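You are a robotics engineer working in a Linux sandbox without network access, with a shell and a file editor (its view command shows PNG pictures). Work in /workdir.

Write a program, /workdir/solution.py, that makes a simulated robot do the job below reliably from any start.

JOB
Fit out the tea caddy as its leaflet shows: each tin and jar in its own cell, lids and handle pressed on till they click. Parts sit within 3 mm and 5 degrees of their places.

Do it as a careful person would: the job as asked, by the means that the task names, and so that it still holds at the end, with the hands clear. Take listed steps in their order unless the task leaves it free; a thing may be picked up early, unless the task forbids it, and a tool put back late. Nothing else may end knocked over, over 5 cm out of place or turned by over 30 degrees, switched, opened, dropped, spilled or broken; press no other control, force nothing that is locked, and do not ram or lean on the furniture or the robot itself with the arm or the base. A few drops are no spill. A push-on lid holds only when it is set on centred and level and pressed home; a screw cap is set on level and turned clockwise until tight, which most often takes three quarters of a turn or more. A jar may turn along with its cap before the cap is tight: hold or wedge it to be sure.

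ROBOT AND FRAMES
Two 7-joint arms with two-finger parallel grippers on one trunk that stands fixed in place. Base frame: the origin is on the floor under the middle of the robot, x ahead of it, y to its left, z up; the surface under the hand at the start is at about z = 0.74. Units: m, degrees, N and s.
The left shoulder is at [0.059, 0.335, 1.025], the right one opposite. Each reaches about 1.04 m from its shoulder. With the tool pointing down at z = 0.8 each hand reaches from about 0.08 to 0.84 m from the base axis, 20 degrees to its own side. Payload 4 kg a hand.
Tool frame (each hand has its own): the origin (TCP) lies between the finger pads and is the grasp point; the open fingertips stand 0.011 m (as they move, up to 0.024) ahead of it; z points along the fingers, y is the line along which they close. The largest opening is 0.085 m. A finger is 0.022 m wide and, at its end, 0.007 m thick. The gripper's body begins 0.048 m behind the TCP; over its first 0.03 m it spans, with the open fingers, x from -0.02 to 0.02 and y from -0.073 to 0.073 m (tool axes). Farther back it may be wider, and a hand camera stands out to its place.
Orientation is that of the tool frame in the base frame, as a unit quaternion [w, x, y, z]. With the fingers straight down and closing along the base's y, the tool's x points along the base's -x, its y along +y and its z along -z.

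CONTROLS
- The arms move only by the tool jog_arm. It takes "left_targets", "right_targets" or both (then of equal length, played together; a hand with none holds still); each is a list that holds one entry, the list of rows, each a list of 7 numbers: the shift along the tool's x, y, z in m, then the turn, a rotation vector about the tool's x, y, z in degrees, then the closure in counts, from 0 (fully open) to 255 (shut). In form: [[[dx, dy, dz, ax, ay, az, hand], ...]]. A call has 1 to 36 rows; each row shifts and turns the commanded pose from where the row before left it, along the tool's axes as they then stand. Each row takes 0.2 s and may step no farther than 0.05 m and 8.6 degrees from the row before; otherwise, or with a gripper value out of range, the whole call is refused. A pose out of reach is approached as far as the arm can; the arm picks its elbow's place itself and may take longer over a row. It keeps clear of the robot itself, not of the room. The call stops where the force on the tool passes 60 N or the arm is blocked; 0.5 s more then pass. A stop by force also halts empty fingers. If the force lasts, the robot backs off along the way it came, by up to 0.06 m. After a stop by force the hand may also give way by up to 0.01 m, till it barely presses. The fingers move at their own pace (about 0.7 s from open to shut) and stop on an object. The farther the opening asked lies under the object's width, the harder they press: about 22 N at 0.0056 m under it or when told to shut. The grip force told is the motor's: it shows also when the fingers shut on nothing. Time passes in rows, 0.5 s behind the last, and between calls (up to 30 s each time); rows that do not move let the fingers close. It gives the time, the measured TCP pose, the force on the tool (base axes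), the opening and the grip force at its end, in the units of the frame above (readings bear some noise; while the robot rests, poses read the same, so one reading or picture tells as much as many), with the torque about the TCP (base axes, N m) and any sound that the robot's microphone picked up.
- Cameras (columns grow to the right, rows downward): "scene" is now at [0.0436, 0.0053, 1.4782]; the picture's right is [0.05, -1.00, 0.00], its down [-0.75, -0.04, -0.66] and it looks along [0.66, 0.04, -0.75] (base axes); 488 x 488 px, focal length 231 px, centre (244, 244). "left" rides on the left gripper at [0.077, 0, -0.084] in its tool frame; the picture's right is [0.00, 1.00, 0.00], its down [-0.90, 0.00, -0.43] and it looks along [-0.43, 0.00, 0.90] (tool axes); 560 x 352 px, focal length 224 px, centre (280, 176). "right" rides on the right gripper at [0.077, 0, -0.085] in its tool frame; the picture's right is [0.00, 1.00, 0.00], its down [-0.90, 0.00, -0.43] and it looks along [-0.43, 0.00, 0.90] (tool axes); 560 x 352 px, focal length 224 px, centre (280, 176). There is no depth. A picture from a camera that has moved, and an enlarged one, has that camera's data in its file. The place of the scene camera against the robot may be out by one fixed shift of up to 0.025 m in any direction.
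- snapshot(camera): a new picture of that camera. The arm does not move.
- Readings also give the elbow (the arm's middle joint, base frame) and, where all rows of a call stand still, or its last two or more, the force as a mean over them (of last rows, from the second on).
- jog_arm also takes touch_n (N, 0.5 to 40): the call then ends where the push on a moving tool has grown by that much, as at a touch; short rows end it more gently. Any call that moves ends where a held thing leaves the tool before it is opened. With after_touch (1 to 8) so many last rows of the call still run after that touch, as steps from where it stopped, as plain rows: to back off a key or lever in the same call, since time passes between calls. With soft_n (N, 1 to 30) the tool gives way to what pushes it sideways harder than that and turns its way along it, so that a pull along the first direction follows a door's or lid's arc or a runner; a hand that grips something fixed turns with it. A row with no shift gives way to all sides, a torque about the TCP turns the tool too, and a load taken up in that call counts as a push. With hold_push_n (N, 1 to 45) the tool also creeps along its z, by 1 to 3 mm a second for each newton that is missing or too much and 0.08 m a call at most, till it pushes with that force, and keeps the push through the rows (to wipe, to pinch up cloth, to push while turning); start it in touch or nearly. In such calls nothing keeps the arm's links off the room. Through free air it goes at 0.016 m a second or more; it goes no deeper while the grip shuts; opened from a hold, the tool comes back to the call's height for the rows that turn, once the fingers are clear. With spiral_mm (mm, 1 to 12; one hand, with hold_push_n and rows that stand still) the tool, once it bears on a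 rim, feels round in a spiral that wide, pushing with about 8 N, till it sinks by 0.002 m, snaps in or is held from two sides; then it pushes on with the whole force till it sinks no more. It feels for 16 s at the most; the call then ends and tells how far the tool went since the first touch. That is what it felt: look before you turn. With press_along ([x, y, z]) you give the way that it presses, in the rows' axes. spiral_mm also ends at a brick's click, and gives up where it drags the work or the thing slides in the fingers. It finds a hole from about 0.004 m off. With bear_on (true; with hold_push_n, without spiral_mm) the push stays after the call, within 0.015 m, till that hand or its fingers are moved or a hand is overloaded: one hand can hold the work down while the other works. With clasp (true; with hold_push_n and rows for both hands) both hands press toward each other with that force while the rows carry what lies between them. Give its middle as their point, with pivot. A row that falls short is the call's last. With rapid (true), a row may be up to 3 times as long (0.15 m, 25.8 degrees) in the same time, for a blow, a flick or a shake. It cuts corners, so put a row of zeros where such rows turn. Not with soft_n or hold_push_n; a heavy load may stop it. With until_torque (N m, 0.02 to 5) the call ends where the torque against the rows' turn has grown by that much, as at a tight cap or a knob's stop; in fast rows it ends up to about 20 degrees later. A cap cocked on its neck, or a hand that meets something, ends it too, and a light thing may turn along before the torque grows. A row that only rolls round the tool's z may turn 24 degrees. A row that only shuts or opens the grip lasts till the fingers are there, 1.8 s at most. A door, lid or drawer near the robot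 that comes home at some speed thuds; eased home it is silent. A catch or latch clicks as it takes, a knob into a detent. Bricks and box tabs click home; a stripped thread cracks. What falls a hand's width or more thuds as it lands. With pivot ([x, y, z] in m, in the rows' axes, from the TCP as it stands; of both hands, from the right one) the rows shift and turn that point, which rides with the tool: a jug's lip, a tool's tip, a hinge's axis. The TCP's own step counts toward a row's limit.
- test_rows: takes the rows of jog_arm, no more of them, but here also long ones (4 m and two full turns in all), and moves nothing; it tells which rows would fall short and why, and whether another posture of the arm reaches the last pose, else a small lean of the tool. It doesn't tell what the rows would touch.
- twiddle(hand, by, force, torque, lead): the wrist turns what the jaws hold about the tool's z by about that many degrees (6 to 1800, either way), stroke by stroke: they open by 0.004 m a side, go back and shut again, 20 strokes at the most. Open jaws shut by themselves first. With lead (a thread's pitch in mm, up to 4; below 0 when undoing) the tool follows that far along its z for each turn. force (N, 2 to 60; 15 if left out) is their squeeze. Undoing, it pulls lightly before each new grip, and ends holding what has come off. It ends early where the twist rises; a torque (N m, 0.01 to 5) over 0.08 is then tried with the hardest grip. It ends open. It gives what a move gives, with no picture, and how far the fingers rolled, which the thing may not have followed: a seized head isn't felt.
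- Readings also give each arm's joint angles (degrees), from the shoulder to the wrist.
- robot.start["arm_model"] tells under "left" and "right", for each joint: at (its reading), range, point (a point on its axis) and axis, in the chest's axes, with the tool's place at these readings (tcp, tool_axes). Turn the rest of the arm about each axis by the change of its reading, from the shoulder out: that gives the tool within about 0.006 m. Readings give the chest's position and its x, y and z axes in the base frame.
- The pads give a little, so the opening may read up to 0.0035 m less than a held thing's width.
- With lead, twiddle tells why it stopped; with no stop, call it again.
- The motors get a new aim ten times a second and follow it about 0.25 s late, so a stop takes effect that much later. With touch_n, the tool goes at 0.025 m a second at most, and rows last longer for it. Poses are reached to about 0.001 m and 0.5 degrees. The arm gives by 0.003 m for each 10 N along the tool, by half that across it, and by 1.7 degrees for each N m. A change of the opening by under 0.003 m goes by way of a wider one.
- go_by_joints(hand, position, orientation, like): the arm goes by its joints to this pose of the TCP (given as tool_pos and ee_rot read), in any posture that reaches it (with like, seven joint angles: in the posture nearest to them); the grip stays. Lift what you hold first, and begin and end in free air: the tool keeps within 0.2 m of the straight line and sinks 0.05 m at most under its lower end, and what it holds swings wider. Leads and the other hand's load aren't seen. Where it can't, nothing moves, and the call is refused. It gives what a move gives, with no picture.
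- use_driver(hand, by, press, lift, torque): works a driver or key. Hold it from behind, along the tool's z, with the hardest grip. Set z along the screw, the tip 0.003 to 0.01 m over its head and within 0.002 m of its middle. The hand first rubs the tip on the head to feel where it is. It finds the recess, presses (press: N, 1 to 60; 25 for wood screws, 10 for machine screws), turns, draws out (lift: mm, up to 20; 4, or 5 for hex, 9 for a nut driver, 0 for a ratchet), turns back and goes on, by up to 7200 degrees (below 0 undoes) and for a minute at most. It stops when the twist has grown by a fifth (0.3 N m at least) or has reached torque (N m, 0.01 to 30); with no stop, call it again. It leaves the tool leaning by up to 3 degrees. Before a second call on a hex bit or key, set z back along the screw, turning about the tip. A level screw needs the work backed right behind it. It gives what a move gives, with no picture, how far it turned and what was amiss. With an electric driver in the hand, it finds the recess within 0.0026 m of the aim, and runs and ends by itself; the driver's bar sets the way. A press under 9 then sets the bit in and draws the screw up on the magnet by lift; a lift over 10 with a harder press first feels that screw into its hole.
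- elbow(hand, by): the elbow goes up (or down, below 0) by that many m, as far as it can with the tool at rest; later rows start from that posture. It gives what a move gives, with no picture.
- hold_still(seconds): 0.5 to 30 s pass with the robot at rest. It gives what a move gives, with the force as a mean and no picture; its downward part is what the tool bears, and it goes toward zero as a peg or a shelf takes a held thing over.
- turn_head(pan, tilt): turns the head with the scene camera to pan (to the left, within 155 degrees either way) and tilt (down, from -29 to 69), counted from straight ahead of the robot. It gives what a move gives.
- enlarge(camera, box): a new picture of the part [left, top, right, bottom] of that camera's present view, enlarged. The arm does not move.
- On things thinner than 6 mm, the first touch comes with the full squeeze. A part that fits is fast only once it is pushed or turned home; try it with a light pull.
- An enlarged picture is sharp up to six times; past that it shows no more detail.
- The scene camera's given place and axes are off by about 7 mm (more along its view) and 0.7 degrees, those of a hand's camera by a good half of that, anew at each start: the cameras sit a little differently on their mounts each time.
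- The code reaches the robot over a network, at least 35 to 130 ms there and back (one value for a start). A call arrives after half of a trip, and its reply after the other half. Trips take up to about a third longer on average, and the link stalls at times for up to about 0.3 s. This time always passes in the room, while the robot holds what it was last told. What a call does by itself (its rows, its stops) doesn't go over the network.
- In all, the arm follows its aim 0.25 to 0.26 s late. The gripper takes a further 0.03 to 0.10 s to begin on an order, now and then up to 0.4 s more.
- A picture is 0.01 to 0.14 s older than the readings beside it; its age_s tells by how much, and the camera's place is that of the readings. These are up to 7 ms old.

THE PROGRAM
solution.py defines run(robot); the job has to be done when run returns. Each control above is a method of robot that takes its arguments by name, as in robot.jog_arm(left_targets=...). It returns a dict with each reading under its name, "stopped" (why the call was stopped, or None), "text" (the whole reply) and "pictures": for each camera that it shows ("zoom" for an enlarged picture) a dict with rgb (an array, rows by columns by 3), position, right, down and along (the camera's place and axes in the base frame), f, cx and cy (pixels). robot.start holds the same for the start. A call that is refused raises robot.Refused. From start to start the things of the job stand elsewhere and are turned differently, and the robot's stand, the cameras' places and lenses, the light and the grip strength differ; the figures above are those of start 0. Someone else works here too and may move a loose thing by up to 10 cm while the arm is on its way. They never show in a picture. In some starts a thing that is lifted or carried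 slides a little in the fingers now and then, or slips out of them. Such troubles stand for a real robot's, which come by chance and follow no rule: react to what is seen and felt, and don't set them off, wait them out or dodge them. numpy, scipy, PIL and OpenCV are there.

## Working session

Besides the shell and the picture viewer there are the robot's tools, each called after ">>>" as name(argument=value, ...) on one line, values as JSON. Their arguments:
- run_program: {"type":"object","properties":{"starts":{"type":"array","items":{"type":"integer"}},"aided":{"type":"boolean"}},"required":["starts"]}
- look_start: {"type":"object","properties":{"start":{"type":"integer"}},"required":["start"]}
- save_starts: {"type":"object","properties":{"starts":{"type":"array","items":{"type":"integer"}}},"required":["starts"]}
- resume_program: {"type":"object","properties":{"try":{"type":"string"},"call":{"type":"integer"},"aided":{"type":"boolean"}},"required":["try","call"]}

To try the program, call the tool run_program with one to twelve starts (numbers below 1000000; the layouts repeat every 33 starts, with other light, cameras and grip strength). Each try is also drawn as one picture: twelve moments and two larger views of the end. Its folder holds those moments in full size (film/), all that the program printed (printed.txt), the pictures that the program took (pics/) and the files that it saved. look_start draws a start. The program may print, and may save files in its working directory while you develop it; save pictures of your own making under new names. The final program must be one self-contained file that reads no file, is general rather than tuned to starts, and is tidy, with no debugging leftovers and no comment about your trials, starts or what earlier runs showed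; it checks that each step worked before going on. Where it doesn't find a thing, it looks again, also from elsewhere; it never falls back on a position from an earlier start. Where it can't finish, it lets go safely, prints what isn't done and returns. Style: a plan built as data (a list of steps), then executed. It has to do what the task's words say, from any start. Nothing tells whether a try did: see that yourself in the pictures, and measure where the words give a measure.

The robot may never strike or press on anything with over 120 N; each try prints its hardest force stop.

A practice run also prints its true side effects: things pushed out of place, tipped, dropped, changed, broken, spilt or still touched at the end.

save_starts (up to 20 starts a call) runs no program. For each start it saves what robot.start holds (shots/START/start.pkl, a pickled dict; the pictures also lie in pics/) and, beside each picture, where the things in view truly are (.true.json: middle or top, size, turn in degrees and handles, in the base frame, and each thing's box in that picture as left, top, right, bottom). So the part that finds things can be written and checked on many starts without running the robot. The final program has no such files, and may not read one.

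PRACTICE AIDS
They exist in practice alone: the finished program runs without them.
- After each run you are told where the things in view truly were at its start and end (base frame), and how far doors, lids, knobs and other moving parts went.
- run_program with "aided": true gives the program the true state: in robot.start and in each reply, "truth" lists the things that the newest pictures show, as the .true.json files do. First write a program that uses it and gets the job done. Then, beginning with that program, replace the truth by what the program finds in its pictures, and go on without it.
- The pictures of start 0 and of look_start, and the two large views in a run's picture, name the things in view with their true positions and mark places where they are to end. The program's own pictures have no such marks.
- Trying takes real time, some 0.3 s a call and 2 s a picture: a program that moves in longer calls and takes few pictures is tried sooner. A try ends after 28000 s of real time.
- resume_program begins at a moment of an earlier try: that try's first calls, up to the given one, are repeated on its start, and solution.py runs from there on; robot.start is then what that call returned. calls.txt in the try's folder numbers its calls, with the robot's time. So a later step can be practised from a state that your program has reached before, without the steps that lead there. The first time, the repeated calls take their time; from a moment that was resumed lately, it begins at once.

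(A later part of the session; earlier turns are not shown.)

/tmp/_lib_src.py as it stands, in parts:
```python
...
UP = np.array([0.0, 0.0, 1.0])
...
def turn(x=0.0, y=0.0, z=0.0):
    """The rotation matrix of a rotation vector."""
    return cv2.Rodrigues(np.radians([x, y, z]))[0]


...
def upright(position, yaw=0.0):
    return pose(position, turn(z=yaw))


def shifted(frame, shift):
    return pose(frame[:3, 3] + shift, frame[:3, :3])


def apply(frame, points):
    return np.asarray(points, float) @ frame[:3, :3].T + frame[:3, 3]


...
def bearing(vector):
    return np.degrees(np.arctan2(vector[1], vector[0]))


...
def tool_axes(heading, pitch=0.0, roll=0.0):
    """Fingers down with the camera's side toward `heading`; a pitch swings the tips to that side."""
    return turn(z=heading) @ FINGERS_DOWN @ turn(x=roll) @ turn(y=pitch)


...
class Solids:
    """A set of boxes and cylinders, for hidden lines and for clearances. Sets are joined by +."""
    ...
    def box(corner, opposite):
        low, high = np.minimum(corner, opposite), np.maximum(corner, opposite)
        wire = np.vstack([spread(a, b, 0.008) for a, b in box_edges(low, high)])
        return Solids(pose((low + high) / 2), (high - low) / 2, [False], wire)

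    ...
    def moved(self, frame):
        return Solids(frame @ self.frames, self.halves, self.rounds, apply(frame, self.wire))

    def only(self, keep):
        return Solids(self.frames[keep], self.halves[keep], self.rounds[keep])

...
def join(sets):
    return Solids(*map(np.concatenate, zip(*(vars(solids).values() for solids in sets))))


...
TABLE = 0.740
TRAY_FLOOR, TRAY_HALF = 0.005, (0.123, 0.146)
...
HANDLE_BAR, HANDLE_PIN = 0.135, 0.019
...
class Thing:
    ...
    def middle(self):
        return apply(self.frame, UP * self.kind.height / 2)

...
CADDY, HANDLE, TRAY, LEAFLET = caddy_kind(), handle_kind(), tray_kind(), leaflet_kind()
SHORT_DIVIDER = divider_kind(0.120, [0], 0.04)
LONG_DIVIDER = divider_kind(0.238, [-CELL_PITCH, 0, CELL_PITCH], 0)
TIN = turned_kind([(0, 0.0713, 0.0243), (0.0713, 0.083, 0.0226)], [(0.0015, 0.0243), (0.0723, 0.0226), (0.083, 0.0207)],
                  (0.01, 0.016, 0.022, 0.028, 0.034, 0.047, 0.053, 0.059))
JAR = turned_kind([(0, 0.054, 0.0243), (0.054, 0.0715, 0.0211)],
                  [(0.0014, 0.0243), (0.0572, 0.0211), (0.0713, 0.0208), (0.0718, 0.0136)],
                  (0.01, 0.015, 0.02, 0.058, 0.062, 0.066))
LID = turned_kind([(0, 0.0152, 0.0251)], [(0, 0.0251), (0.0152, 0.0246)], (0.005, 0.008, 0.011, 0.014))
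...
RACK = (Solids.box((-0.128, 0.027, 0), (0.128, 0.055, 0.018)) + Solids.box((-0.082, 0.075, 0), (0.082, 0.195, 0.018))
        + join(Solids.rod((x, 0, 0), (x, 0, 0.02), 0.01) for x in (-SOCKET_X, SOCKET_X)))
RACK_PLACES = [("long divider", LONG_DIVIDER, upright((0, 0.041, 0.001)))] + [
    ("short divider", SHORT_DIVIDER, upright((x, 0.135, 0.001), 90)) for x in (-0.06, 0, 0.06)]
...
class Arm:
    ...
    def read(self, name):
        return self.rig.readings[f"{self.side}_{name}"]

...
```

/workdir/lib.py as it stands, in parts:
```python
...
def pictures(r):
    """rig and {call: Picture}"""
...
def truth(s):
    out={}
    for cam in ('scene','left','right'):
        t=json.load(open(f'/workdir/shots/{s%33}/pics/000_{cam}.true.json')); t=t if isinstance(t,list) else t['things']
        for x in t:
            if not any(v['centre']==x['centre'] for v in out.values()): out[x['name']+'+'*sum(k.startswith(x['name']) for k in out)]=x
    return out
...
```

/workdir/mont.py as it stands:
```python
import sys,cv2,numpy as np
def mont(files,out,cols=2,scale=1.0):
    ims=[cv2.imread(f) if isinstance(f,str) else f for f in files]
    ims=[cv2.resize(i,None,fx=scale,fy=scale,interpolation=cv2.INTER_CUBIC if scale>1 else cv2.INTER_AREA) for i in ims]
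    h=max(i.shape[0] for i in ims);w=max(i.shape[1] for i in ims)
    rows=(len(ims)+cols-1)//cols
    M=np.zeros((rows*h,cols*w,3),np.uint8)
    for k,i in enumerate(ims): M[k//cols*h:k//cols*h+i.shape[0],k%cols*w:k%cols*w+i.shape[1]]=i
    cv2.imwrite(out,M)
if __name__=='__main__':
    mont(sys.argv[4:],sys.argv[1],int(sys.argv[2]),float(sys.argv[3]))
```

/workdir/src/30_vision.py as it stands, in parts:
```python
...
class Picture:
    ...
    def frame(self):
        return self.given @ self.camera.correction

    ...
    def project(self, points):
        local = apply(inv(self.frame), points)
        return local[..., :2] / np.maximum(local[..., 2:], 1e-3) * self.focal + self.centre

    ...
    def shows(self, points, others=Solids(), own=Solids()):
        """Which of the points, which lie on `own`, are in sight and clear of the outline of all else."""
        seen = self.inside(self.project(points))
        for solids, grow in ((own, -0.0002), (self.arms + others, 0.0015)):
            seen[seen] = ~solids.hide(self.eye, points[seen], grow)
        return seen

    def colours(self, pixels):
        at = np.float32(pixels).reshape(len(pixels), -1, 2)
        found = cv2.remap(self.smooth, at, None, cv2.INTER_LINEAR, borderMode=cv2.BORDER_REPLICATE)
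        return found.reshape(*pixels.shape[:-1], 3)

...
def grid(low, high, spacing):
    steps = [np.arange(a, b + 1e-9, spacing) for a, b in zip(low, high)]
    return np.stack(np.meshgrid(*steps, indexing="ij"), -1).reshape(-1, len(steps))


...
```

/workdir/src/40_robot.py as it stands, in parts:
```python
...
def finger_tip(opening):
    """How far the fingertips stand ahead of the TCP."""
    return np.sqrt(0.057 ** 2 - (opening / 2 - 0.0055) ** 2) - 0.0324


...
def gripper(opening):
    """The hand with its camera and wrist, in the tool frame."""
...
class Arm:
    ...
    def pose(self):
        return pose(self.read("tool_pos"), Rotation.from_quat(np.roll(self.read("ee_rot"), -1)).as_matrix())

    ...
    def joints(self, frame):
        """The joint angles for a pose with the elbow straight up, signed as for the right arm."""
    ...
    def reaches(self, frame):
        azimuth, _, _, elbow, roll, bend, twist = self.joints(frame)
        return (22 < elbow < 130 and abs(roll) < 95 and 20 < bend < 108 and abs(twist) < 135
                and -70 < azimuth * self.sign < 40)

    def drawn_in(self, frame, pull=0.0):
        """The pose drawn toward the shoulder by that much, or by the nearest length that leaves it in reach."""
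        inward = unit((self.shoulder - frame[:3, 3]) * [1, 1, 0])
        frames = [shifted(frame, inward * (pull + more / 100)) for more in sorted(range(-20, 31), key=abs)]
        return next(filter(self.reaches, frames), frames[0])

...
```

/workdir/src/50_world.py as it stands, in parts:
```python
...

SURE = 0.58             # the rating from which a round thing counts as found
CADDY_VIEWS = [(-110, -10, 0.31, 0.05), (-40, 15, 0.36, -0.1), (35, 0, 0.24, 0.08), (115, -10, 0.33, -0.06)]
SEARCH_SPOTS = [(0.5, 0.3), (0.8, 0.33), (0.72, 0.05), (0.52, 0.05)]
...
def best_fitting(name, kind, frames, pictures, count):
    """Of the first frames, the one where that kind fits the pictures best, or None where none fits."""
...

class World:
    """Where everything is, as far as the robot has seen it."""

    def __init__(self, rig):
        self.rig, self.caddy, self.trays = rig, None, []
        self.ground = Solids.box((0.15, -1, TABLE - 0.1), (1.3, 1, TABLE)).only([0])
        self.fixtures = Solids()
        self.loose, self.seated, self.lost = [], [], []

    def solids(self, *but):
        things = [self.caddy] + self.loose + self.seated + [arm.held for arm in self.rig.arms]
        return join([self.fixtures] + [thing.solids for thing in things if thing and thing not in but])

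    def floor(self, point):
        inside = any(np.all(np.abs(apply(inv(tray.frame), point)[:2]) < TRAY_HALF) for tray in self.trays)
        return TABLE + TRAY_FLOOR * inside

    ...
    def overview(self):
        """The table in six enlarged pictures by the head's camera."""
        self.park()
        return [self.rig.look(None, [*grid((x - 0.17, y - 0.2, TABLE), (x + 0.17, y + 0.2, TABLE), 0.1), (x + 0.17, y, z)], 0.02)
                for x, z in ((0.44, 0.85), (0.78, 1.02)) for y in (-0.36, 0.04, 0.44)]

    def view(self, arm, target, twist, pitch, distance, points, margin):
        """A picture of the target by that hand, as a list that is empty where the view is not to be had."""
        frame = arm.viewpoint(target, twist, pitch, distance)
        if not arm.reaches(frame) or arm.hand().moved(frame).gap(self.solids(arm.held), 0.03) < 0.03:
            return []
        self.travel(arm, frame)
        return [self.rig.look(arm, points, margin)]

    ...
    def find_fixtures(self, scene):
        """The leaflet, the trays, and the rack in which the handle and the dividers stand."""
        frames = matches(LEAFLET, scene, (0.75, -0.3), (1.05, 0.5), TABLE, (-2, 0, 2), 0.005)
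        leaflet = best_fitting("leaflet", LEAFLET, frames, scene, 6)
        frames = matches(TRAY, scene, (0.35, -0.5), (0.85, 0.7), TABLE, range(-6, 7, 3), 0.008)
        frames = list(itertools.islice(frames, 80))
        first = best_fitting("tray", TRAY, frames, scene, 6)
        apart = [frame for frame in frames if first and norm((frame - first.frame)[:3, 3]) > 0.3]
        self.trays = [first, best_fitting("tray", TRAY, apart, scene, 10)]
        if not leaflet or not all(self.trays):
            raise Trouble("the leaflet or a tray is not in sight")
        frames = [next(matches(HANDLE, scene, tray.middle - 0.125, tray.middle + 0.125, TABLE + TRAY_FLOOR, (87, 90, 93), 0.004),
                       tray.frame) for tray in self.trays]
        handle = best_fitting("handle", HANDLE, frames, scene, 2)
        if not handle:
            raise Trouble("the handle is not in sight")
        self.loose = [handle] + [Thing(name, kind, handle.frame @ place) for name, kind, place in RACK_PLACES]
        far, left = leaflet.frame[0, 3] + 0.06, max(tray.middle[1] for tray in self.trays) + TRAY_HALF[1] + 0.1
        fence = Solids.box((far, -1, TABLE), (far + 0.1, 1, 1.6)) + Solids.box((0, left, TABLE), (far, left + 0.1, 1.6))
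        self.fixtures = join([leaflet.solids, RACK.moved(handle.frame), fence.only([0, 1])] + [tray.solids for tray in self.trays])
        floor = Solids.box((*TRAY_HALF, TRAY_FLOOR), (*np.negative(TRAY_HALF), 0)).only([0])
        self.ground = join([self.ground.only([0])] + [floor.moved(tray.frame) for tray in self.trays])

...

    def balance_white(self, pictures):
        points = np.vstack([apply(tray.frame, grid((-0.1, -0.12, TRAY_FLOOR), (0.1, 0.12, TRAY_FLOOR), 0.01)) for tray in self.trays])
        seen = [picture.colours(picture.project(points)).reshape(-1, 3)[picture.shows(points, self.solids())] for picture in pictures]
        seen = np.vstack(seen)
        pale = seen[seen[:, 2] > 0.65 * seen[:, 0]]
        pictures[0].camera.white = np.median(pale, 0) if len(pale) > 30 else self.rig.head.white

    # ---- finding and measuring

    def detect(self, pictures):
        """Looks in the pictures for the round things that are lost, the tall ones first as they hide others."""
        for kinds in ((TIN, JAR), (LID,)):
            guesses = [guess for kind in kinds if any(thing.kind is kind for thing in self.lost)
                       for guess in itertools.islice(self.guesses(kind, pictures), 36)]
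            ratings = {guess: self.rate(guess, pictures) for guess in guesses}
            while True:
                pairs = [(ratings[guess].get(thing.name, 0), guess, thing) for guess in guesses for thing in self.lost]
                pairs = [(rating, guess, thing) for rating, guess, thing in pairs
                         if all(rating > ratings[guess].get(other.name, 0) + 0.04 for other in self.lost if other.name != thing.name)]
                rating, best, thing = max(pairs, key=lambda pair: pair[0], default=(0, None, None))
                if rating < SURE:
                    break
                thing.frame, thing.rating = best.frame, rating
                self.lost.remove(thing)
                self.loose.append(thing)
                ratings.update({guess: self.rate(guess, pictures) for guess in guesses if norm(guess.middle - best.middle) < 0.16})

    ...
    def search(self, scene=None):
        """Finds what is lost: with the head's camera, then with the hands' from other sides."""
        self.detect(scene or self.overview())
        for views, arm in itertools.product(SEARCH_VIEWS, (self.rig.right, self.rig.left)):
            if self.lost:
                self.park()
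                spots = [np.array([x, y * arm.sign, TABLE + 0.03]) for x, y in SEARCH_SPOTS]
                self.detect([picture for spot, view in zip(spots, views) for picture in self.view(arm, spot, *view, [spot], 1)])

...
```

```bash
cd /workdir && python - <<'E'
s=open('src/50_world.py').read()
s=s.replace('''        frames = list(itertools.islice(frames, 80))
        first = best_fitting("tray", TRAY, frames, scene, 6)
        apart = [frame for frame in frames if first and norm((frame - first.frame)[:3, 3]) > 0.3]
        self.trays = [first, best_fitting("tray", TRAY, apart, scene, 10)]
''','''        frames = [frame for frame in itertools.islice(frames, 80) if pale(tray_colours(frame, scene)).mean() > 0.5]
        self.trays = [best_fitting("tray", TRAY, (frame for frame in frames if side * (frame[1, 3] - leaflet.middle[1]) > 0), scene, 3)
                      for side in (-1, 1) if leaflet]
''')
a=s.index("    def balance_white"); b=s.index("    # ---- finding and measuring")
s=s[:a]+'''    def balance_white(self, pictures):
        seen = np.vstack([tray_colours(tray.frame, pictures, self.solids()) for tray in self.trays])
        pictures[0].camera.white = np.median(seen[pale(seen)], 0) if pale(seen).sum() > 30 else self.rig.head.white

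'''+s[b:]
s=s.replace('''class World:''','''def tray_colours(frame, pictures, others=Solids()):
    points = apply(frame, grid((-0.1, -0.12, TRAY_FLOOR), (0.1, 0.12, TRAY_FLOOR), 0.01))
    return np.vstack([picture.colours(picture.project(points))[picture.shows(points, others)] for picture in pictures])


def pale(colours):
    return colours[:, 2] > 0.66 * colours[:, 0]


class World:''')
open('src/50_world.py','w').write(s)
E
sed -i 's/    if w.lost: calibrate.*//' t7.py
(python t7.py 1 3 4 7 9 13 > /tmp/o1 2>&1 &  python t7.py 16 20 22 26 29 30 > /tmp/o2 2>&1; wait); cat /tmp/o1 /tmp/o2 | sed 's/lon0.*sho0\/[0-9]* //' | cut -c1-150
```

```text
1 yaw err 0 [0.6  0.05] miss [] [] 3 5 16 caddy 1 leaf [ 0.18  -0.316] 
    hon94/1 coc90/1 min89/1 lem82/1 cof85/1 gre81/2 bla75/1 sug74/1 lid99/1 lid91/2 lid88/106 lid85/1
3 yaw err -1 [ 0.6  -0.02] miss [] [] 3 5 13 caddy 3 leaf [ 0.18  -0.316] 
    hon97/2 coc94/1 lem89/2 bla84/1 cof83/1 min83/2 gre75/1 sug68/2 lid98/1 lid98/1 lid92/3 lid90/206
4 yaw err 0 [0.29 0.11] miss [] [] 3 4 11 caddy 3 leaf [ 0.18  -0.315] 
    coc96/1 hon95/0 cof91/1 lem83/1 gre82/1 min81/1 bla80/1 sug77/0 lid99/1 lid94/1 lid84/1 lid84/172
7 yaw err 0 [0.33 1.01] miss [] [] 3 3 11 caddy 4 leaf [ 0.18  -0.317] 
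    coc96/1 hon89/1 bla84/2 cof83/1 gre79/1 min79/1 sug78/1 lem77/2 lid92/2 lid92/83 lid91/1 lid89/1
9 yaw err -1 [0.31 0.1 ] miss [] [] 3 4 11 caddy 2 leaf [ 0.179 -0.317] 
    coc99/1 min93/2 hon94/2 cof88/2 lem79/2 sug78/2 bla77/3 gre75/3 lid99/3 lid98/1 lid91/213 lid87/2
13 yaw err 0 [0.23 0.91] miss [] [] 3 4 12 caddy 4 leaf [ 0.18  -0.313] 
    coc95/2 hon93/2 gre88/2 cof85/2 bla84/2 lem83/1 min82/2 sug58/571 lid98/1 lid96/132 lid91/2 lid90/2
16 yaw err -1 [0.23 0.67] miss [] [] 3 5 11 caddy 4 leaf [ 0.18  -0.316] 
    coc91/2 hon87/4 cof82/3 gre80/5 lem79/4 min77/5 sug75/0 bla75/2 lid97/1 lid95/141 lid93/3 lid91/3
20 yaw err 0 [0.1  0.58] miss [] [] 3 4 15 caddy 6 leaf [ 0.179 -0.315] 
    hon93/1 coc92/1 bla84/1 cof81/1 min80/1 gre75/1 sug75/1 lem85/2 lid94/2 lid92/218 lid90/2 lid86/1
22 yaw err -1 [0.21 1.08] miss [] [] 3 4 10 caddy 4 leaf [ 0.18  -0.316] 
    hon98/0 coc97/0 gre88/1 bla87/1 lem85/2 cof82/0 min80/1 sug75/1 lid99/1 lid96/1 lid88/136 lid88/0
26 yaw err 0 [0.07 0.66] miss [] [] 3 3 8 caddy 2 leaf [ 0.18  -0.314] 
    coc95/1 hon93/2 cof89/1 gre89/1 min87/2 lem83/1 bla77/2 sug77/2 lid97/226 lid93/2 lid91/2 lid89/1
29 yaw err 0 [0.21 0.94] miss [] [] 4 4 15 caddy 4 leaf [ 0.18  -0.315] 
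    coc97/2 hon94/1 min90/1 gre85/1 bla85/1 cof84/1 sug78/1 lem72/1 lid97/1 lid96/130 lid95/1 lid90/1
30 yaw err -1 [0.69 0.09] miss [] [] 3 4 15 caddy 3 leaf [ 0.179 -0.315] 
    hon95/2 coc92/1 min90/1 lem83/2 cof83/1 gre81/1 sug74/1 bla69/1 lid100/0 lid99/1 lid97/228 lid93/2
```

```bash
cd /workdir && python - <<'E'
s=open('src/50_world.py').read()
s=s.replace("SURE = 0.58             # the rating from which a round thing counts as found\n","")
s=s.replace("def detect(self, pictures):","def detect(self, pictures, sure):").replace("if rating < SURE:","if rating < sure:")
s=s.replace("        self.detect(scene or self.overview())\n","        scene = scene or self.overview()\n        for _ in range(2):\n            self.detect(scene, 0.64)\n")
s=s.replace("self.view(arm, spot, *view, [spot], 1)])","self.view(arm, spot, *view, [spot], 1)], 0.56)")
open('src/50_world.py','w').write(s)
E
cat > src/60_grasps.py <<'E'


# ---------------------------------------------------------------- choosing grasps

PAD_POINT = 0.006       # how far behind the fingertips a thing is meant to be pinched
LEAST_GAP = 0.002       # between the hand and what it is not to touch


@dataclass
class Handling:
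    """How a kind of part is gripped and set in."""
    width: float        # the opening that the gripper reads on it
    opening: float      # the opening for picking it up
    holds: list         # (cost, the part's frame in the tool frame), the cheapest first
    turns: range        # turns about its axis that leave it the same
    entry: float        # how high over its seat it meets the opening
    force: float        # the push that seats it
    clicks: bool = False


def holds(width, spots, pitches, rolls=(0,)):
    """Holds at the spots (cost, x, z), with the fingers leaning by each pitch and roll."""
    found = []
    for (cost, x, z), pitch, roll in itertools.product(spots, pitches, rolls):
        tool = pose((x, 0, z(pitch)), tool_axes(0, pitch, roll)) @ pose(UP * (PAD_POINT - finger_tip(width)))
        found.append((cost + (pitch / 25) ** 2 + 0.3 * (pitch < 0) + (roll / 15) ** 2, inv(tool)))
    return sorted(found, key=lambda pair: pair[0])


def tips_at(height):
    """The height of the pinch, for each pitch, at which the fingers' lowest corner is at that height."""
    return lambda pitch: height + PAD_POINT * np.cos(np.radians(pitch)) + 0.011 * abs(np.sin(np.radians(pitch)))


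ROUND, HALF_TURN, PITCHES = range(0, 360, 15), range(0, 360, 180), (0, 12, -12, 24, -24, 36, -36, 48)
HANDLING = {
    SHORT_DIVIDER: Handling(0.0045, 0.022, holds(0.0045, [(0, 0, tips_at(0.021))], PITCHES), HALF_TURN, 0.032, 7),
    LONG_DIVIDER: Handling(0.0045, 0.016, holds(0.0045, [(abs(x) * 20, x, tips_at(0.021)) for x in (0, -0.0295, 0.0295, -0.06, 0.06)],
                                                PITCHES + (-48, 56, -56, 64, -64)), HALF_TURN, 0.04, 7),
    TIN: Handling(0.0483, 0.063, holds(0.0483, [(0, 0, tips_at(0.051))], PITCHES), ROUND, 0.04, 5),
    JAR: Handling(0.0425, 0.057, holds(0.0425, [(0, 0, tips_at(0.0575))], PITCHES), ROUND, 0.04, 5),
    LID: Handling(0.0503, 0.065, holds(0.0503, [(0, 0, tips_at(0.003))], PITCHES), ROUND, 0.011, 14, True),
    HANDLE: Handling(0.0196, 0.04, holds(0.0196, [(0, 0, lambda pitch: HANDLE_BAR - 0.004)], (0, 12, -12), (0, 10, -10, 20, -20)),
                     HALF_TURN, HANDLE_PIN, 25, True),
}


@dataclass
class Grasp:
    cost: float
    arm: Arm
    hold: np.ndarray    # the thing's frame in the tool frame
    tool: np.ndarray    # the tool's pose
    exit: tuple = ()    # the shifts by which a picked thing is drawn out


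def cheapest(grasps):
    return min(filter(None, grasps), key=lambda grasp: grasp.cost, default=None)


def backed(tool, length):
    return tool @ pose(-UP * length)


class Planner:
    def __init__(self, world):
        self.world, self.arms = world, world.rig.arms

    def judge(self, options, thing):
        """The cheapest of the options, each a grasp with the (solids, poses) that have to be free for it."""
        room, best = self.world.solids(thing), None
        for grasp, needs in sorted(options, key=lambda option: option[0].cost):
            if best and grasp.cost > best.cost:
                break
            gap = 0.012
            for solids, frame in ((solids, frame) for solids, frames in needs for frame in frames):
                gap = solids.moved(frame).gap(room, gap)
                if gap < LEAST_GAP or solids.moved(frame).gap(self.world.ground, LEAST_GAP) < LEAST_GAP:
                    break
            else:
                best = cheapest([best, replace(grasp, cost=grasp.cost + (0.012 - gap) ** 2 * 4e4)])
        return best

    def picking(self, arm, thing, frame, hold):
        """The best way for that arm to pick the thing up from the frame in that hold, or None."""
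        handling, options = HANDLING[thing.kind], []
        pinch = pose(UP * (finger_tip(handling.width) - PAD_POINT))
        tight = thing.kind is LONG_DIVIDER
        for yaw, twist in itertools.product(handling.turns, (0, 3, -3, 6, -6) if tight else (0,)):
            level = frame @ upright((0, 0, 0), yaw) @ inv(hold) @ pinch
            tool = pose(level[:3, 3], turn(*twist * frame[:3, 0]) @ level[:3, :3]) @ inv(pinch)
            aside = [(UP * 0.022, UP * 0.022 + side * tool[:3, 1], UP * 0.05 + 1.5 * side * tool[:3, 1]) for side in (-0.04, 0.04)]
            for exit in [(UP * 0.03, UP * 0.06)] + aside * tight:
                way_in, way_out = [backed(tool, length) for length in (0, 0.02, 0.04)], [shifted(tool, shift) for shift in exit]
                if all(map(arm.reaches, (tool, way_in[-1], way_out[-1]))):
                    needs = [(gripper(handling.opening), way_in), (gripper(handling.width), way_out)]
                    options.append((Grasp(arm.strain(tool) + (twist / 2.5) ** 2 + len(exit) / 2, arm, hold, tool, exit), needs))
        return self.judge(options, thing)

    def placing(self, arm, thing, frame, hold):
        """The best way for that arm to set the thing, in that hold, down at the frame, or None."""
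        handling, options = HANDLING[thing.kind], []
        for yaw in handling.turns:
            tool = frame @ upright((0, 0, 0), yaw) @ inv(hold)
            way = [shifted(tool, UP * height) for height in (0, 0.015, 0.03, handling.entry + 0.02)]
            if arm.reaches(way[0]) and arm.reaches(way[-1]):
                options.append((Grasp(arm.strain(tool), arm, hold, tool), [(gripper(handling.width + 0.007), way)]))
        return self.judge(options, thing)

    def choose(self, thing, *uses):
        """The cheapest arm and hold for all the uses, each (picking or placing, frame). Gives the first use's grasp."""
        best = None
        for (cost, hold), arm in itertools.product(HANDLING[thing.kind].holds, self.arms):
            if best and cost + 1 > best.cost:
                break
            grasps = list(itertools.takewhile(bool, (use(arm, thing, frame, hold) for use, frame in uses)))
            if len(grasps) == len(uses):
                best = cheapest([best, replace(grasps[0], cost=cost + sum(grasp.cost for grasp in grasps))])
        return best

    def free_spots(self, thing, near):
        """Free and level places for the thing, the nearest first."""
        room, points = self.world.solids(thing), grid((0.33, -0.42, 0), (0.74, 0.56, 0), 0.04)
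        for point in points[np.argsort(norm((points - near)[:, :2], axis=1))]:
            for yaw in [0] if thing.kind.bands else range(0, 180, 30):
                frame = upright(point + UP * self.world.floor(point), yaw)
                if thing.kind.solids.moved(frame).gap(room, 0.025) >= 0.025:
                    yield frame

    def relay(self, thing, pick, goal):
        """A spot where the thing, picked that way, can be set down and taken again for the goal, or None."""
        place = self.choose(thing, (self.placing, goal))
        for spot in self.free_spots(thing, (thing.middle + goal[:3, 3]) / 2) if place else ():
            down = self.placing(pick.arm, thing, spot, pick.hold)
            up = down and self.picking(place.arm, thing, spot, place.hold)
            if up and down.cost + up.cost < 4:
                return spot
E
python - <<'E'
s=open('/workdir/src/40_robot.py').read()
s=s.replace('''    def drawn_in(''','''    def strain(self, frame):
        """A cost that grows toward the limits of reach."""
        _, _, _, elbow, roll, bend, twist = self.joints(frame)
        return (twist / 130) ** 4 + (roll / 90) ** 4 + ((bend - 64) / 42) ** 8 + ((elbow - 76) / 52) ** 8

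    def drawn_in(''')
open('/workdir/src/40_robot.py','w').write(s)
E
cat > t10.py <<'E'
from lib import *
import time
rig,_=pictures('runs/013_start7')
def kind_of(k): return JAR if 'jar' in k else LID if 'lid' in k else TIN
def true_world(s):
    T=truth(s); w=World(rig); v=T['long divider']['centre']; c=T['tea caddy']
    w.caddy=Thing('caddy',CADDY,upright([*c['centre'][:2],.74],c['yaw']))
    h=Thing('handle',HANDLE,upright([v[0]+.041,v[1],.745],90)); w.trays=[Thing('t',TRAY,upright([v[0]-.061,v[1]+d,.74])) for d in (0,-.63)]
    leaf=Thing('l',LEAFLET,upright([v[0]+.214,v[1]-.316,.74])); far,left=v[0]+.274,v[1]+.246
    fence = Solids.box((far, -1, TABLE), (far + 0.1, 1, 1.6)) + Solids.box((0, left, TABLE), (far, left + 0.1, 1.6))
    w.fixtures=join([leaf.solids,RACK.moved(h.frame),fence.only([0,1])]+[t.solids for t in w.trays])
    w.loose=[h]+[Thing(n,k,h.frame@p) for n,k,p in RACK_PLACES]
    for k,x in T.items():
        if 'jar' in k or 'tin' in k: w.loose.append(Thing('lid' if 'lid' in k else k[:-4],kind_of(k),upright([*x['centre'][:2],x['foot_top_z'][0]])))
    return w
X=[-.0885,-.0295,.0295,.0885]
PL=[('short divider',upright((x,0,.01),90)) for x in (-.059,0,.059)]+[('long divider',upright((0,0,.01)))]+[(n,upright((x,.0295,.01))) for n,x in zip(('black tea','green tea','mint tea','lemon tea'),X)]+[('lid',upright((x,.0295,.082))) for x in X]+[(n,upright((x,-.0295,.01))) for n,x in zip(('coffee','cocoa','sugar','honey'),X)]+[('handle',upright((0,0,.023)))]
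def desc(g):
    t=inv(g.hold); return f"{g.arm.side[0].upper()}{np.degrees(np.arcsin(t[0,2])):.0f}"
if __name__=='__main__':
  for s in map(int,sys.argv[1:]):
    w=true_world(s); pl=Planner(w); out=[]; t0=time.time()
    for n,p in PL:
        goal=w.caddy.frame@p; c=[t for t in w.loose if t.name==n]
        if not c: w.seated.append(Thing(n,LID,goal)); continue
        for t in c:
            g=pl.choose(t,(pl.picking,t.frame),(pl.placing,goal))
            if g: out.append(desc(g)+(f'/{g.cost:.0f}' if g.cost>6 else '')); break
        else:
            t=c[0]; g=pl.choose(t,(pl.picking,t.frame)); q=pl.choose(t,(pl.placing,goal)); sp=g and pl.relay(t,g,goal)
            out.append(f"[{n[:3]} {g and desc(g)}>{q and desc(q)}{'' if sp is not None else ' NOSPOT'}]")
        if n=='long divider' and g: out.append(f'(tw{np.degrees(np.arcsin(g.tool[2,1])):.0f} x{inv(g.hold)[0,3]:.2f} e{len(g.exit)})')
        w.loose.remove(t); t.frame=goal; w.seated.append(t)
    print(s,' '.join(out),round(time.time()-t0),flush=True)
E
(python t10.py $(seq 0 2 32) > /tmp/o1 2>&1 &  python t10.py $(seq 1 2 31) > /tmp/o2 2>&1; wait); cat /tmp/o1 /tmp/o2 | sort -n
```

```text
0 L0 L0 L0 [lon None>L0 NOSPOT] R0 L0 R0 R36 L0 R12 R0 L0 R12 R0 R24 L0 6
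1 L0 L0 L0 [lon None>L0 NOSPOT] R0 R24 R12 R0 L0 R0 L12 R24 L12 L0 R0 L0 6
2 L0 L0 L0 [lon None>L0 NOSPOT] R0 R36 L0 L0 L0 L0 R12 R0 R0 R0 R24 L0 6
3 L0 L0 L0 [lon None>L0 NOSPOT] R24 L0 R0 R0 L0 R0 L0 R12 R24 L0 R12 L0 6
4 L0 L0 L0 [lon None>L0 NOSPOT] L0 R12 R24 R12 L0 L12 L12 R24 R0 R0 R12 L0 7
5 L0 L0 L0 [lon None>L0 NOSPOT] R12 L0 R0 R24 L12 R12 R0 R12 L0 R0 L12 L0 7
6 L0 L0 L0 [lon None>L0 NOSPOT] R12 R12 L0 R0 R24 R12 L12 R12 R0 R12 L0 L0 7
7 L0 L0 L0 [lon None>L0 NOSPOT] R24 R12 L0 R24 R12 L12 R0 R12 R0 R0 L0 L0 7
8 L0 L0 L0 [lon None>L0 NOSPOT] R24 L0 R12 R0 L0 R12 R12 R12 R12 L0 L12 L0 6
9 L0 L0 L0 [lon None>L0 NOSPOT] R12 R24 R0 L12 L0 R12 R24 R0 L12 R0 R12 L0 3
10 L0 L0 L0 [lon None>L0 NOSPOT] R12 L0 R0 R12 L0 R12 R24 L0 L0 L12 R0 L0 7
11 L0 L0 L0 [lon None>L0 NOSPOT] R0 L0 L0 R12 R-12 R24 L0 R36 R0 R0 R0 L0 7
12 L0 L0 L0 [lon None>L0 NOSPOT] R24 R12 R0 R0 L0 R0 R24 L0 L0 L0 R0 L0 6
13 L0 L0 L0 [lon None>L0 NOSPOT] R12 R12 R0 R12 L0 R-24 R0 R12 R24 R0 R24 L0 7
14 L0 L0 L0 [lon None>L0 NOSPOT] R0 R0 R12 R24 R-24 R0 L12 L0 L0 L0 R0 L0 7
15 L0 L0 L0 [lon None>L0 NOSPOT] R24 L0 R12 R12 R24 L0 R12 L0 R12 L0 R0 L12 7
16 L0 L0 L0 [lon None>L0 NOSPOT] L0 R12 L12 R24 R24 R0 L0 L24 L12 R0 R0 L0 7
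17 L0 L0 L0 [lon None>L0 NOSPOT] R12 R12 R24 L0 L12 R12 R0 R12 R0 R0 L0 L0 7
18 L0 L0 L0 [lon None>L0 NOSPOT] R24 R12 R0 R24 L0 R-24 R0 R0 R36 R-12 R0 L0 7
19 L0 L0 L0 [lon None>L0 NOSPOT] L0 R0 R12 R36 L12 R-12 R12 R12 R0 R0 R12 L0 6
20 L0 L0 L0 [lon None>L0 NOSPOT] R12 L0 R12 R0 L12 R0 R0 L36 L12 R0 R0 L0 7
21 L0 L0 L0 [lon None>L0 NOSPOT] R0 R0 R24 L0 L0 R0 R0 R0 L12 R12 R24 L0 6
22 L0 L0 L0 [lon None>L0 NOSPOT] R24 R12 R12 R24 R24/6 L0 L12 R12 L0 R0 R12 L0 8
23 L0 L0 L0 [lon None>L0 NOSPOT] R24 L0 R12 R24 L0 R12 R0 R12 R12 L0 L0 L0 7
24 L0 L0 L0 [lon None>L0 NOSPOT] R12 R12 L0 L0 L0 L0 R0 R12 R0 R12 R0 L0 8
25 L0 L0 L0 [lon None>L0 NOSPOT] L0 R0 L0 L0 R0 R0 R0 R24 R0 L0 R0 L0 7
26 L0 L0 L0 [lon None>L0 NOSPOT] R12 L0 R-24 L0 L0 R12 R12 R36 R24 L0 L0 L0 6
27 L0 L0 L0 [lon None>L0 NOSPOT] R24 R12 R0 R0 R12 L0 R0 L0 R12 R12 R0 L0 7
28 L0 L0 L0 [lon None>L0 NOSPOT] R36 R24 R0 R12 R-24 L0 R0 R12 R0 L0 R0 L0 8
29 L0 L0 L0 [lon None>L0 NOSPOT] R12 R12 R0 R0 L0 R12 R-24/8 R12 R0 R24 R0 L0 8
30 L0 L0 L0 [lon None>L0 NOSPOT] L12 L0 R12 R12 L0 R12 L0 L36 L36 L12 R12 L0 8
31 L0 L0 L0 [lon None>L0 NOSPOT] L12 R0 R0 R0 R12 R24 L0 L0 [coc R24>L0] [sug R36>L0] R12 L0 8
32 L0 L0 L0 [lon None>L0 NOSPOT] L0 L0 R12 R0 L0 R24 R0 L36 L0 R12 R0 L0 6
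```

```bash
cd /workdir && cat > t11.py <<'E'
from t10 import *
w=true_world(0); t=w.loose[1]; H=w.loose[0].solids; w.loose=w.loose[:2]; rest=w.fixtures; L=rig.left
for x in (-.06,-.03,0,.03,.06):
  print('x',x)
  for p in (36,48,56,64,72):
    row=[]
    for tw in (0,3,6,9):
        hold=holds(.0045,[(0,x,tips_at(.021))],[p])[0][1]; pinch=pose(UP*(finger_tip(.0045)-PAD_POINT))
        level=t.frame@inv(hold)@pinch; tool=pose(level[:3,3],turn(*-tw*t.frame[:3,0])@level[:3,:3])@inv(pinch)
        g=lambda o,f,S:gripper(o).moved(f).gap(S,.02)*1000
        row.append(f"{min(g(.016,backed(tool,l),H) for l in (0,.02,.04)):4.0f}{g(.0045,shifted(tool,UP*.022),H):4.0f}{g(.016,tool,rest):4.0f}{'+' if L.reaches(tool) else '-'}")
    print('  ',p,' |'.join(row))
print(tool[:3,2])
E
python t11.py
```

```text
x -0.06
   36   -6  -7   4+ |  -7  -7   3+ |  -7  -7   2+ |  -7  -7   2+
   48   -7  -7   4+ |  -7  -7   3+ |  -7  -7   2+ |  -7  -6   2-
   56   -7  -7   4+ |  -7  -7   3+ |  -7  -7   2+ |  -7  -7   2-
   64   -7  -3   4+ |  -7  -5   3+ |  -7  -7   2+ |  -7  -7   2-
   72   -6  -1   4+ |  -6  -3   3+ |  -6  -3   2+ |  -7  -4   2-
x -0.03
   36   -7  -6   4+ |  -7  -6   3+ |  -7  -7   2+ |  -7  -6   2+
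   48   -7  -4   4+ |  -7  -3   3+ |  -7  -2   2+ |  -7  -1   2-
   56   -7  -4   4+ |  -6  -3   3+ |  -7  -1   2+ |  -7   1   2-
   64   -7  -4   4+ |  -7  -3   3+ |  -6  -3   2- |  -7  -2   2-
   72   -6  -4   3+ |  -6  -4   2+ |  -7  -3   1+ |  -7  -3   0-
x 0
   36   -8  -7   4+ |  -7  -7   3+ |  -7  -6   2+ |  -7  -7   2+
   48   -5  -4   4+ |  -3  -3   3+ |  -3  -2   2+ |  -3  -0   2-
   56   -4  -4   4+ |  -2  -1   3+ |   1   3   2- |   4   5   2-
   64   -4  -3   4+ |  -3  -1   3+ |  -2   3   2- |  -1   7   2-
   72   -7  -1  -9+ |  -7   2  -9+ |  -6   4  -9- |  -5   6  -9-
x 0.03
   36  -10 -11   4+ |  -9  -7   3+ |  -7  -7   2+ |  -9  -9   2+
   48   -9  -9   4+ |  -6  -7   3+ |  -3  -8   2+ |  -6  -7   2-
   56   -8  -9   4+ |  -3  -7   3+ |   1  -3   2- |   6  -1   2-
   64   -8  -5   4+ |  -4  -3   3+ |  -0  -1   2- |   4   1   2-
   72   -7  -5  -9+ |  -4  -4  -9+ |  -3  -3  -9- |  -0  -0  -9-
x 0.06
   36  -10 -11   4+ |  -9  -7   3+ |  -7  -6   2+ |  -9  -9   2+
   48  -11 -10   4+ |  -7  -9   3+ |  -8  -8   2+ |  -7  -7   2-
   56   -9  -9   4+ |  -6  -7   3+ |  -1  -3   2- |  -0  -1   2-
   64   -8  -9   4+ |  -4  -7   3+ |   1  -3   2- |   5   1   2-
   72   -8  -8  -9+ |  -5  -5  -9- |  -2  -2  -9- |   1   1  -9-
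[ 0.0483  0.9511 -0.3052]
```

```bash
cd /workdir && cat > t11.py <<'E'
from t10 import *
w=true_world(0); t=w.loose[1]; H=w.loose[0].solids; w.loose=w.loose[:2]; rest=w.fixtures; L=rig.left
for x in (-.06,-.03,0,.03):
  print('x',x)
  for p in (40,48,56,64):
    row=[]
    for tw in (5,8,11,14,18):
        hold=holds(.0045,[(0,x,tips_at(.021))],[p])[0][1]; pinch=pose(UP*(finger_tip(.0045)-PAD_POINT))
        level=t.frame@inv(hold)@pinch; tool=pose(level[:3,3],turn(z=-tw)@level[:3,:3])@inv(pinch)
        g=lambda o,f,S:gripper(o).moved(f).gap(S,.02)*1000
        row.append(f"{g(.018,tool,H):4.0f}{min(g(.018,backed(tool,l),H) for l in (.02,.04)):4.0f}{g(.0045,shifted(tool,UP*.022),H):4.0f}{'+' if L.reaches(tool) else '-'}")
    print('  ',p,' |'.join(row),L.joints(tool).round())
print(tool[:3,2], [j['range'] for j in [rig.readings['arm_model']['left']]][0])
E
python t11.py
```

```text
x -0.06
   40   -5  -7  -7+ |  -4  -7  -6+ |  -7  -7  -6+ |  -7  -7  -6+ |  -6  -5  -5+ [-18.  60.   0.  70. -48.  60. 119.]
   48   -7  -7  -7+ |  -6  -7  -7+ |  -6  -7  -7+ |  -7  -7  -7+ |  -6  -1  -5+ [-21.  63.   0.  70. -55.  65. 126.]
   56   -7  -7  -7+ |  -7  -7  -7+ |  -6  -5  -7+ |  -7  -1  -6+ |  -5   2  -4+ [-24.  67.   0.  69. -61.  70. 132.]
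   64   -6  -7  -6+ |  -7  -6  -6+ |  -6  -2  -7+ |  -6   2  -6+ |  -2   7  -2- [-26.  72.   0.  66. -67.  76. 137.]
x -0.03
   40   -0  -7  -3+ |   2  -7  -3+ |   4  -7  -2+ |   7  -6  -0+ |  11  -2   2+ [-15.  59.   0.  73. -49.  58. 118.]
   48    1  -7  -0+ |   5  -7   3+ |   8  -7   4+ |  11  -4   7+ |  11  -2   9+ [-18.  62.   0.  73. -57.  62. 127.]
   56    4  -6   1+ |   5  -7   4+ |   6  -7   7+ |   6  -4   9+ |   6   0   9+ [-21.  66.   0.  72. -64.  67. 133.]
   64    1  -7   2+ |   2  -7   3+ |   2  -6   4+ |   2  -4   6- |   2   0   6- [-23.  70.   0.  70. -69.  73. 139.]
x 0
   40   -4  -7  -4+ |  -2  -7  -3+ |   0  -6  -2+ |   3  -4  -0+ |   6  -4   2+ [-12.  58.   0.  75. -51.  55. 118.]
   48    1  -3  -0+ |   5  -0   3+ |   8   2   4+ |  12   3   7+ |  17   6   9+ [-16.  61.   0.  75. -59.  60. 127.]
   56    8   3   1+ |  11   5   4+ |  14   6   7+ |  18   7  11+ |  20  10  16+ [-18.  65.   0.  75. -66.  65. 134.]
   64    4  -1   3+ |  11   0   8+ |  17   1  12- |  20   2  16- |  20  10  20- [-21.  69.   0.  73. -72.  71. 140.]
x 0.03
   40   -7  -7  -7+ |  -4  -6  -9+ |  -2  -6  -8+ |   1  -4  -6+ |   5  -4  -5+ [ -9.  58.   0.  76. -53.  53. 117.]
   48   -4  -4  -6+ |  -1  -1  -3+ |   2   2  -2+ |   6   3   1+ |  11   6   3+ [-13.  61.   0.  77. -62.  57. 127.]
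   56    4   3  -5+ |   8   7  -2+ |  11  11   1+ |  14  14   5+ |  19  18   9- [-16.  64.   0.  77. -69.  63. 135.]
   64    3   7   1+ |  10  14   4+ |  16  20   8- |  20  20  11- |  20  20  16- [-18.  69.   0.  76. -74.  69. 141.]
[ 0.2777  0.8548 -0.4384] [[-175.0, 175.0], [-126.0, 126.0], [-175.0, 175.0], [2.0, 145.0], [-175.0, 175.0], [-117.0, 117.0], [-175.0, 175.0]]
```

```bash
cd /workdir && python - <<'E'
s=open('src/60_grasps.py').read()
s=s.replace("(0, 3, -3, 6, -6) if tight","(0, 9, -9, 12, -12) if tight").replace("turn(*twist * frame[:3, 0]) @ level","turn(z=twist) @ level").replace("(twist / 2.5) ** 2","(twist / 8) ** 2")
s=s.replace("(UP * 0.022, UP * 0.022 + side","(UP * 0.024, UP * 0.024 + side").replace("Handling(0.0045, 0.016,","Handling(0.0045, 0.018,")
s=s.replace("(0, -0.0295, 0.0295, -0.06, 0.06)","(0, -0.0295, 0.0295)").replace("PITCHES + (-48, 56, -56, 64, -64)","PITCHES + (56, 62)")
open('src/60_grasps.py','w').write(s)
s=open('src/40_robot.py').read()
s=s.replace("abs(twist) < 135","abs(twist) < 145").replace("(twist / 130) ** 4","(twist / 135) ** 4")
open('src/40_robot.py','w').write(s)
s=open('t10.py').read()
s=s.replace("np.degrees(np.arcsin(g.tool[2,1])):.0f","bearing(g.tool[:,1]):.0f").replace("    for n,p in PL:","    for n,p in PL[:int(os.environ.get('N',99))]:").replace("""{'' if sp is not None else ' NOSPOT'}""","{sp[:2,3].round(2) if sp is not None else ' NOSPOT'}{round(bearing(sp[:,0])) if sp is not None else ''}")
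open('t10.py','w').write(s)
E
export N=4; (python t10.py $(seq 0 2 32) > /tmp/o1 2>&1 &  python t10.py $(seq 1 2 31) > /tmp/o2 2>&1; wait); cat /tmp/o1 /tmp/o2 | sort -n | sed 's/L0 L0 L0 //' | paste - - 
```

```text
0 [lon L56>L0[0.65 0.06]60] (tw-9 x-0.02 e3) 3	1 [lon L56>L0[ 0.41 -0.1 ]30] (tw-9 x-0.02 e3) 4
2 [lon L56>L0[ 0.37 -0.22]30] (tw-9 x-0.02 e3) 3	3 [lon L56>L0 NOSPOT] (tw-9 x-0.02 e3) 3
4 [lon L56>L0[0.61 0.02]30] (tw-9 x-0.02 e3) 3	5 [lon L56>L0[ 0.41 -0.22]60] (tw-9 x-0.02 e3) 3
6 [lon L56>L0[ 0.37 -0.1 ]30] (tw-9 x-0.02 e3) 3	7 [lon L56>L0 NOSPOT] (tw-9 x-0.02 e3) 3
8 [lon L56>L0[ 0.41 -0.14]60] (tw-9 x-0.02 e3) 3	9 [lon L56>L0[0.69 0.02]30] (tw-9 x-0.02 e3) 2
10 [lon L56>L0[ 0.41 -0.3 ]60] (tw-9 x-0.02 e3) 3	11 [lon L56>L0[ 0.37 -0.1 ]30] (tw-9 x-0.02 e3) 3
12 [lon L56>L0[ 0.41 -0.06]30] (tw-9 x-0.02 e3) 3	13 [lon L56>L0[ 0.37 -0.1 ]30] (tw-9 x-0.02 e3) 3
14 [lon L56>L0[ 0.33 -0.3 ]30] (tw-9 x-0.02 e3) 3	15 [lon L56>L0 NOSPOT] (tw-9 x-0.02 e3) 4
16 [lon L56>L0[ 0.41 -0.06]30] (tw-9 x-0.02 e3) 3	17 [lon L56>L0[ 0.37 -0.22]30] (tw-9 x-0.02 e3) 3
18 [lon L56>L0[ 0.33 -0.14]30] (tw-9 x-0.02 e3) 4	19 [lon L56>L0[ 0.45 -0.06]30] (tw-9 x-0.02 e3) 4
20 [lon L56>L0[ 0.37 -0.18]30] (tw-9 x-0.02 e3) 4	21 [lon L56>L0[ 0.41 -0.06]30] (tw-9 x-0.02 e3) 3
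22 [lon L56>L0[0.45 0.02]30] (tw-9 x-0.02 e3) 3	23 [lon L56>L0 NOSPOT] (tw-9 x-0.02 e3) 3
24 [lon L56>L0[ 0.33 -0.22]30] (tw-9 x-0.02 e3) 3	25 [lon L56>L0 NOSPOT] (tw-9 x-0.02 e3) 3
26 [lon L56>L0[ 0.33 -0.26]60] (tw-9 x-0.02 e3) 3	27 [lon L56>L0[ 0.33 -0.14]30] (tw-9 x-0.02 e3) 3
28 [lon L56>L0 NOSPOT] (tw-9 x-0.02 e3) 3	29 [lon L56>L0[ 0.37 -0.1 ]30] (tw-9 x-0.02 e3) 3
30 [lon L56>L0[ 0.41 -0.3 ]60] (tw-9 x-0.02 e3) 3	31 [lon L56>L0[ 0.37 -0.14]30] (tw-9 x-0.02 e3) 3
32 [lon L56>L0[ 0.37 -0.14]30] (tw-9 x-0.02 e3) 3	
```

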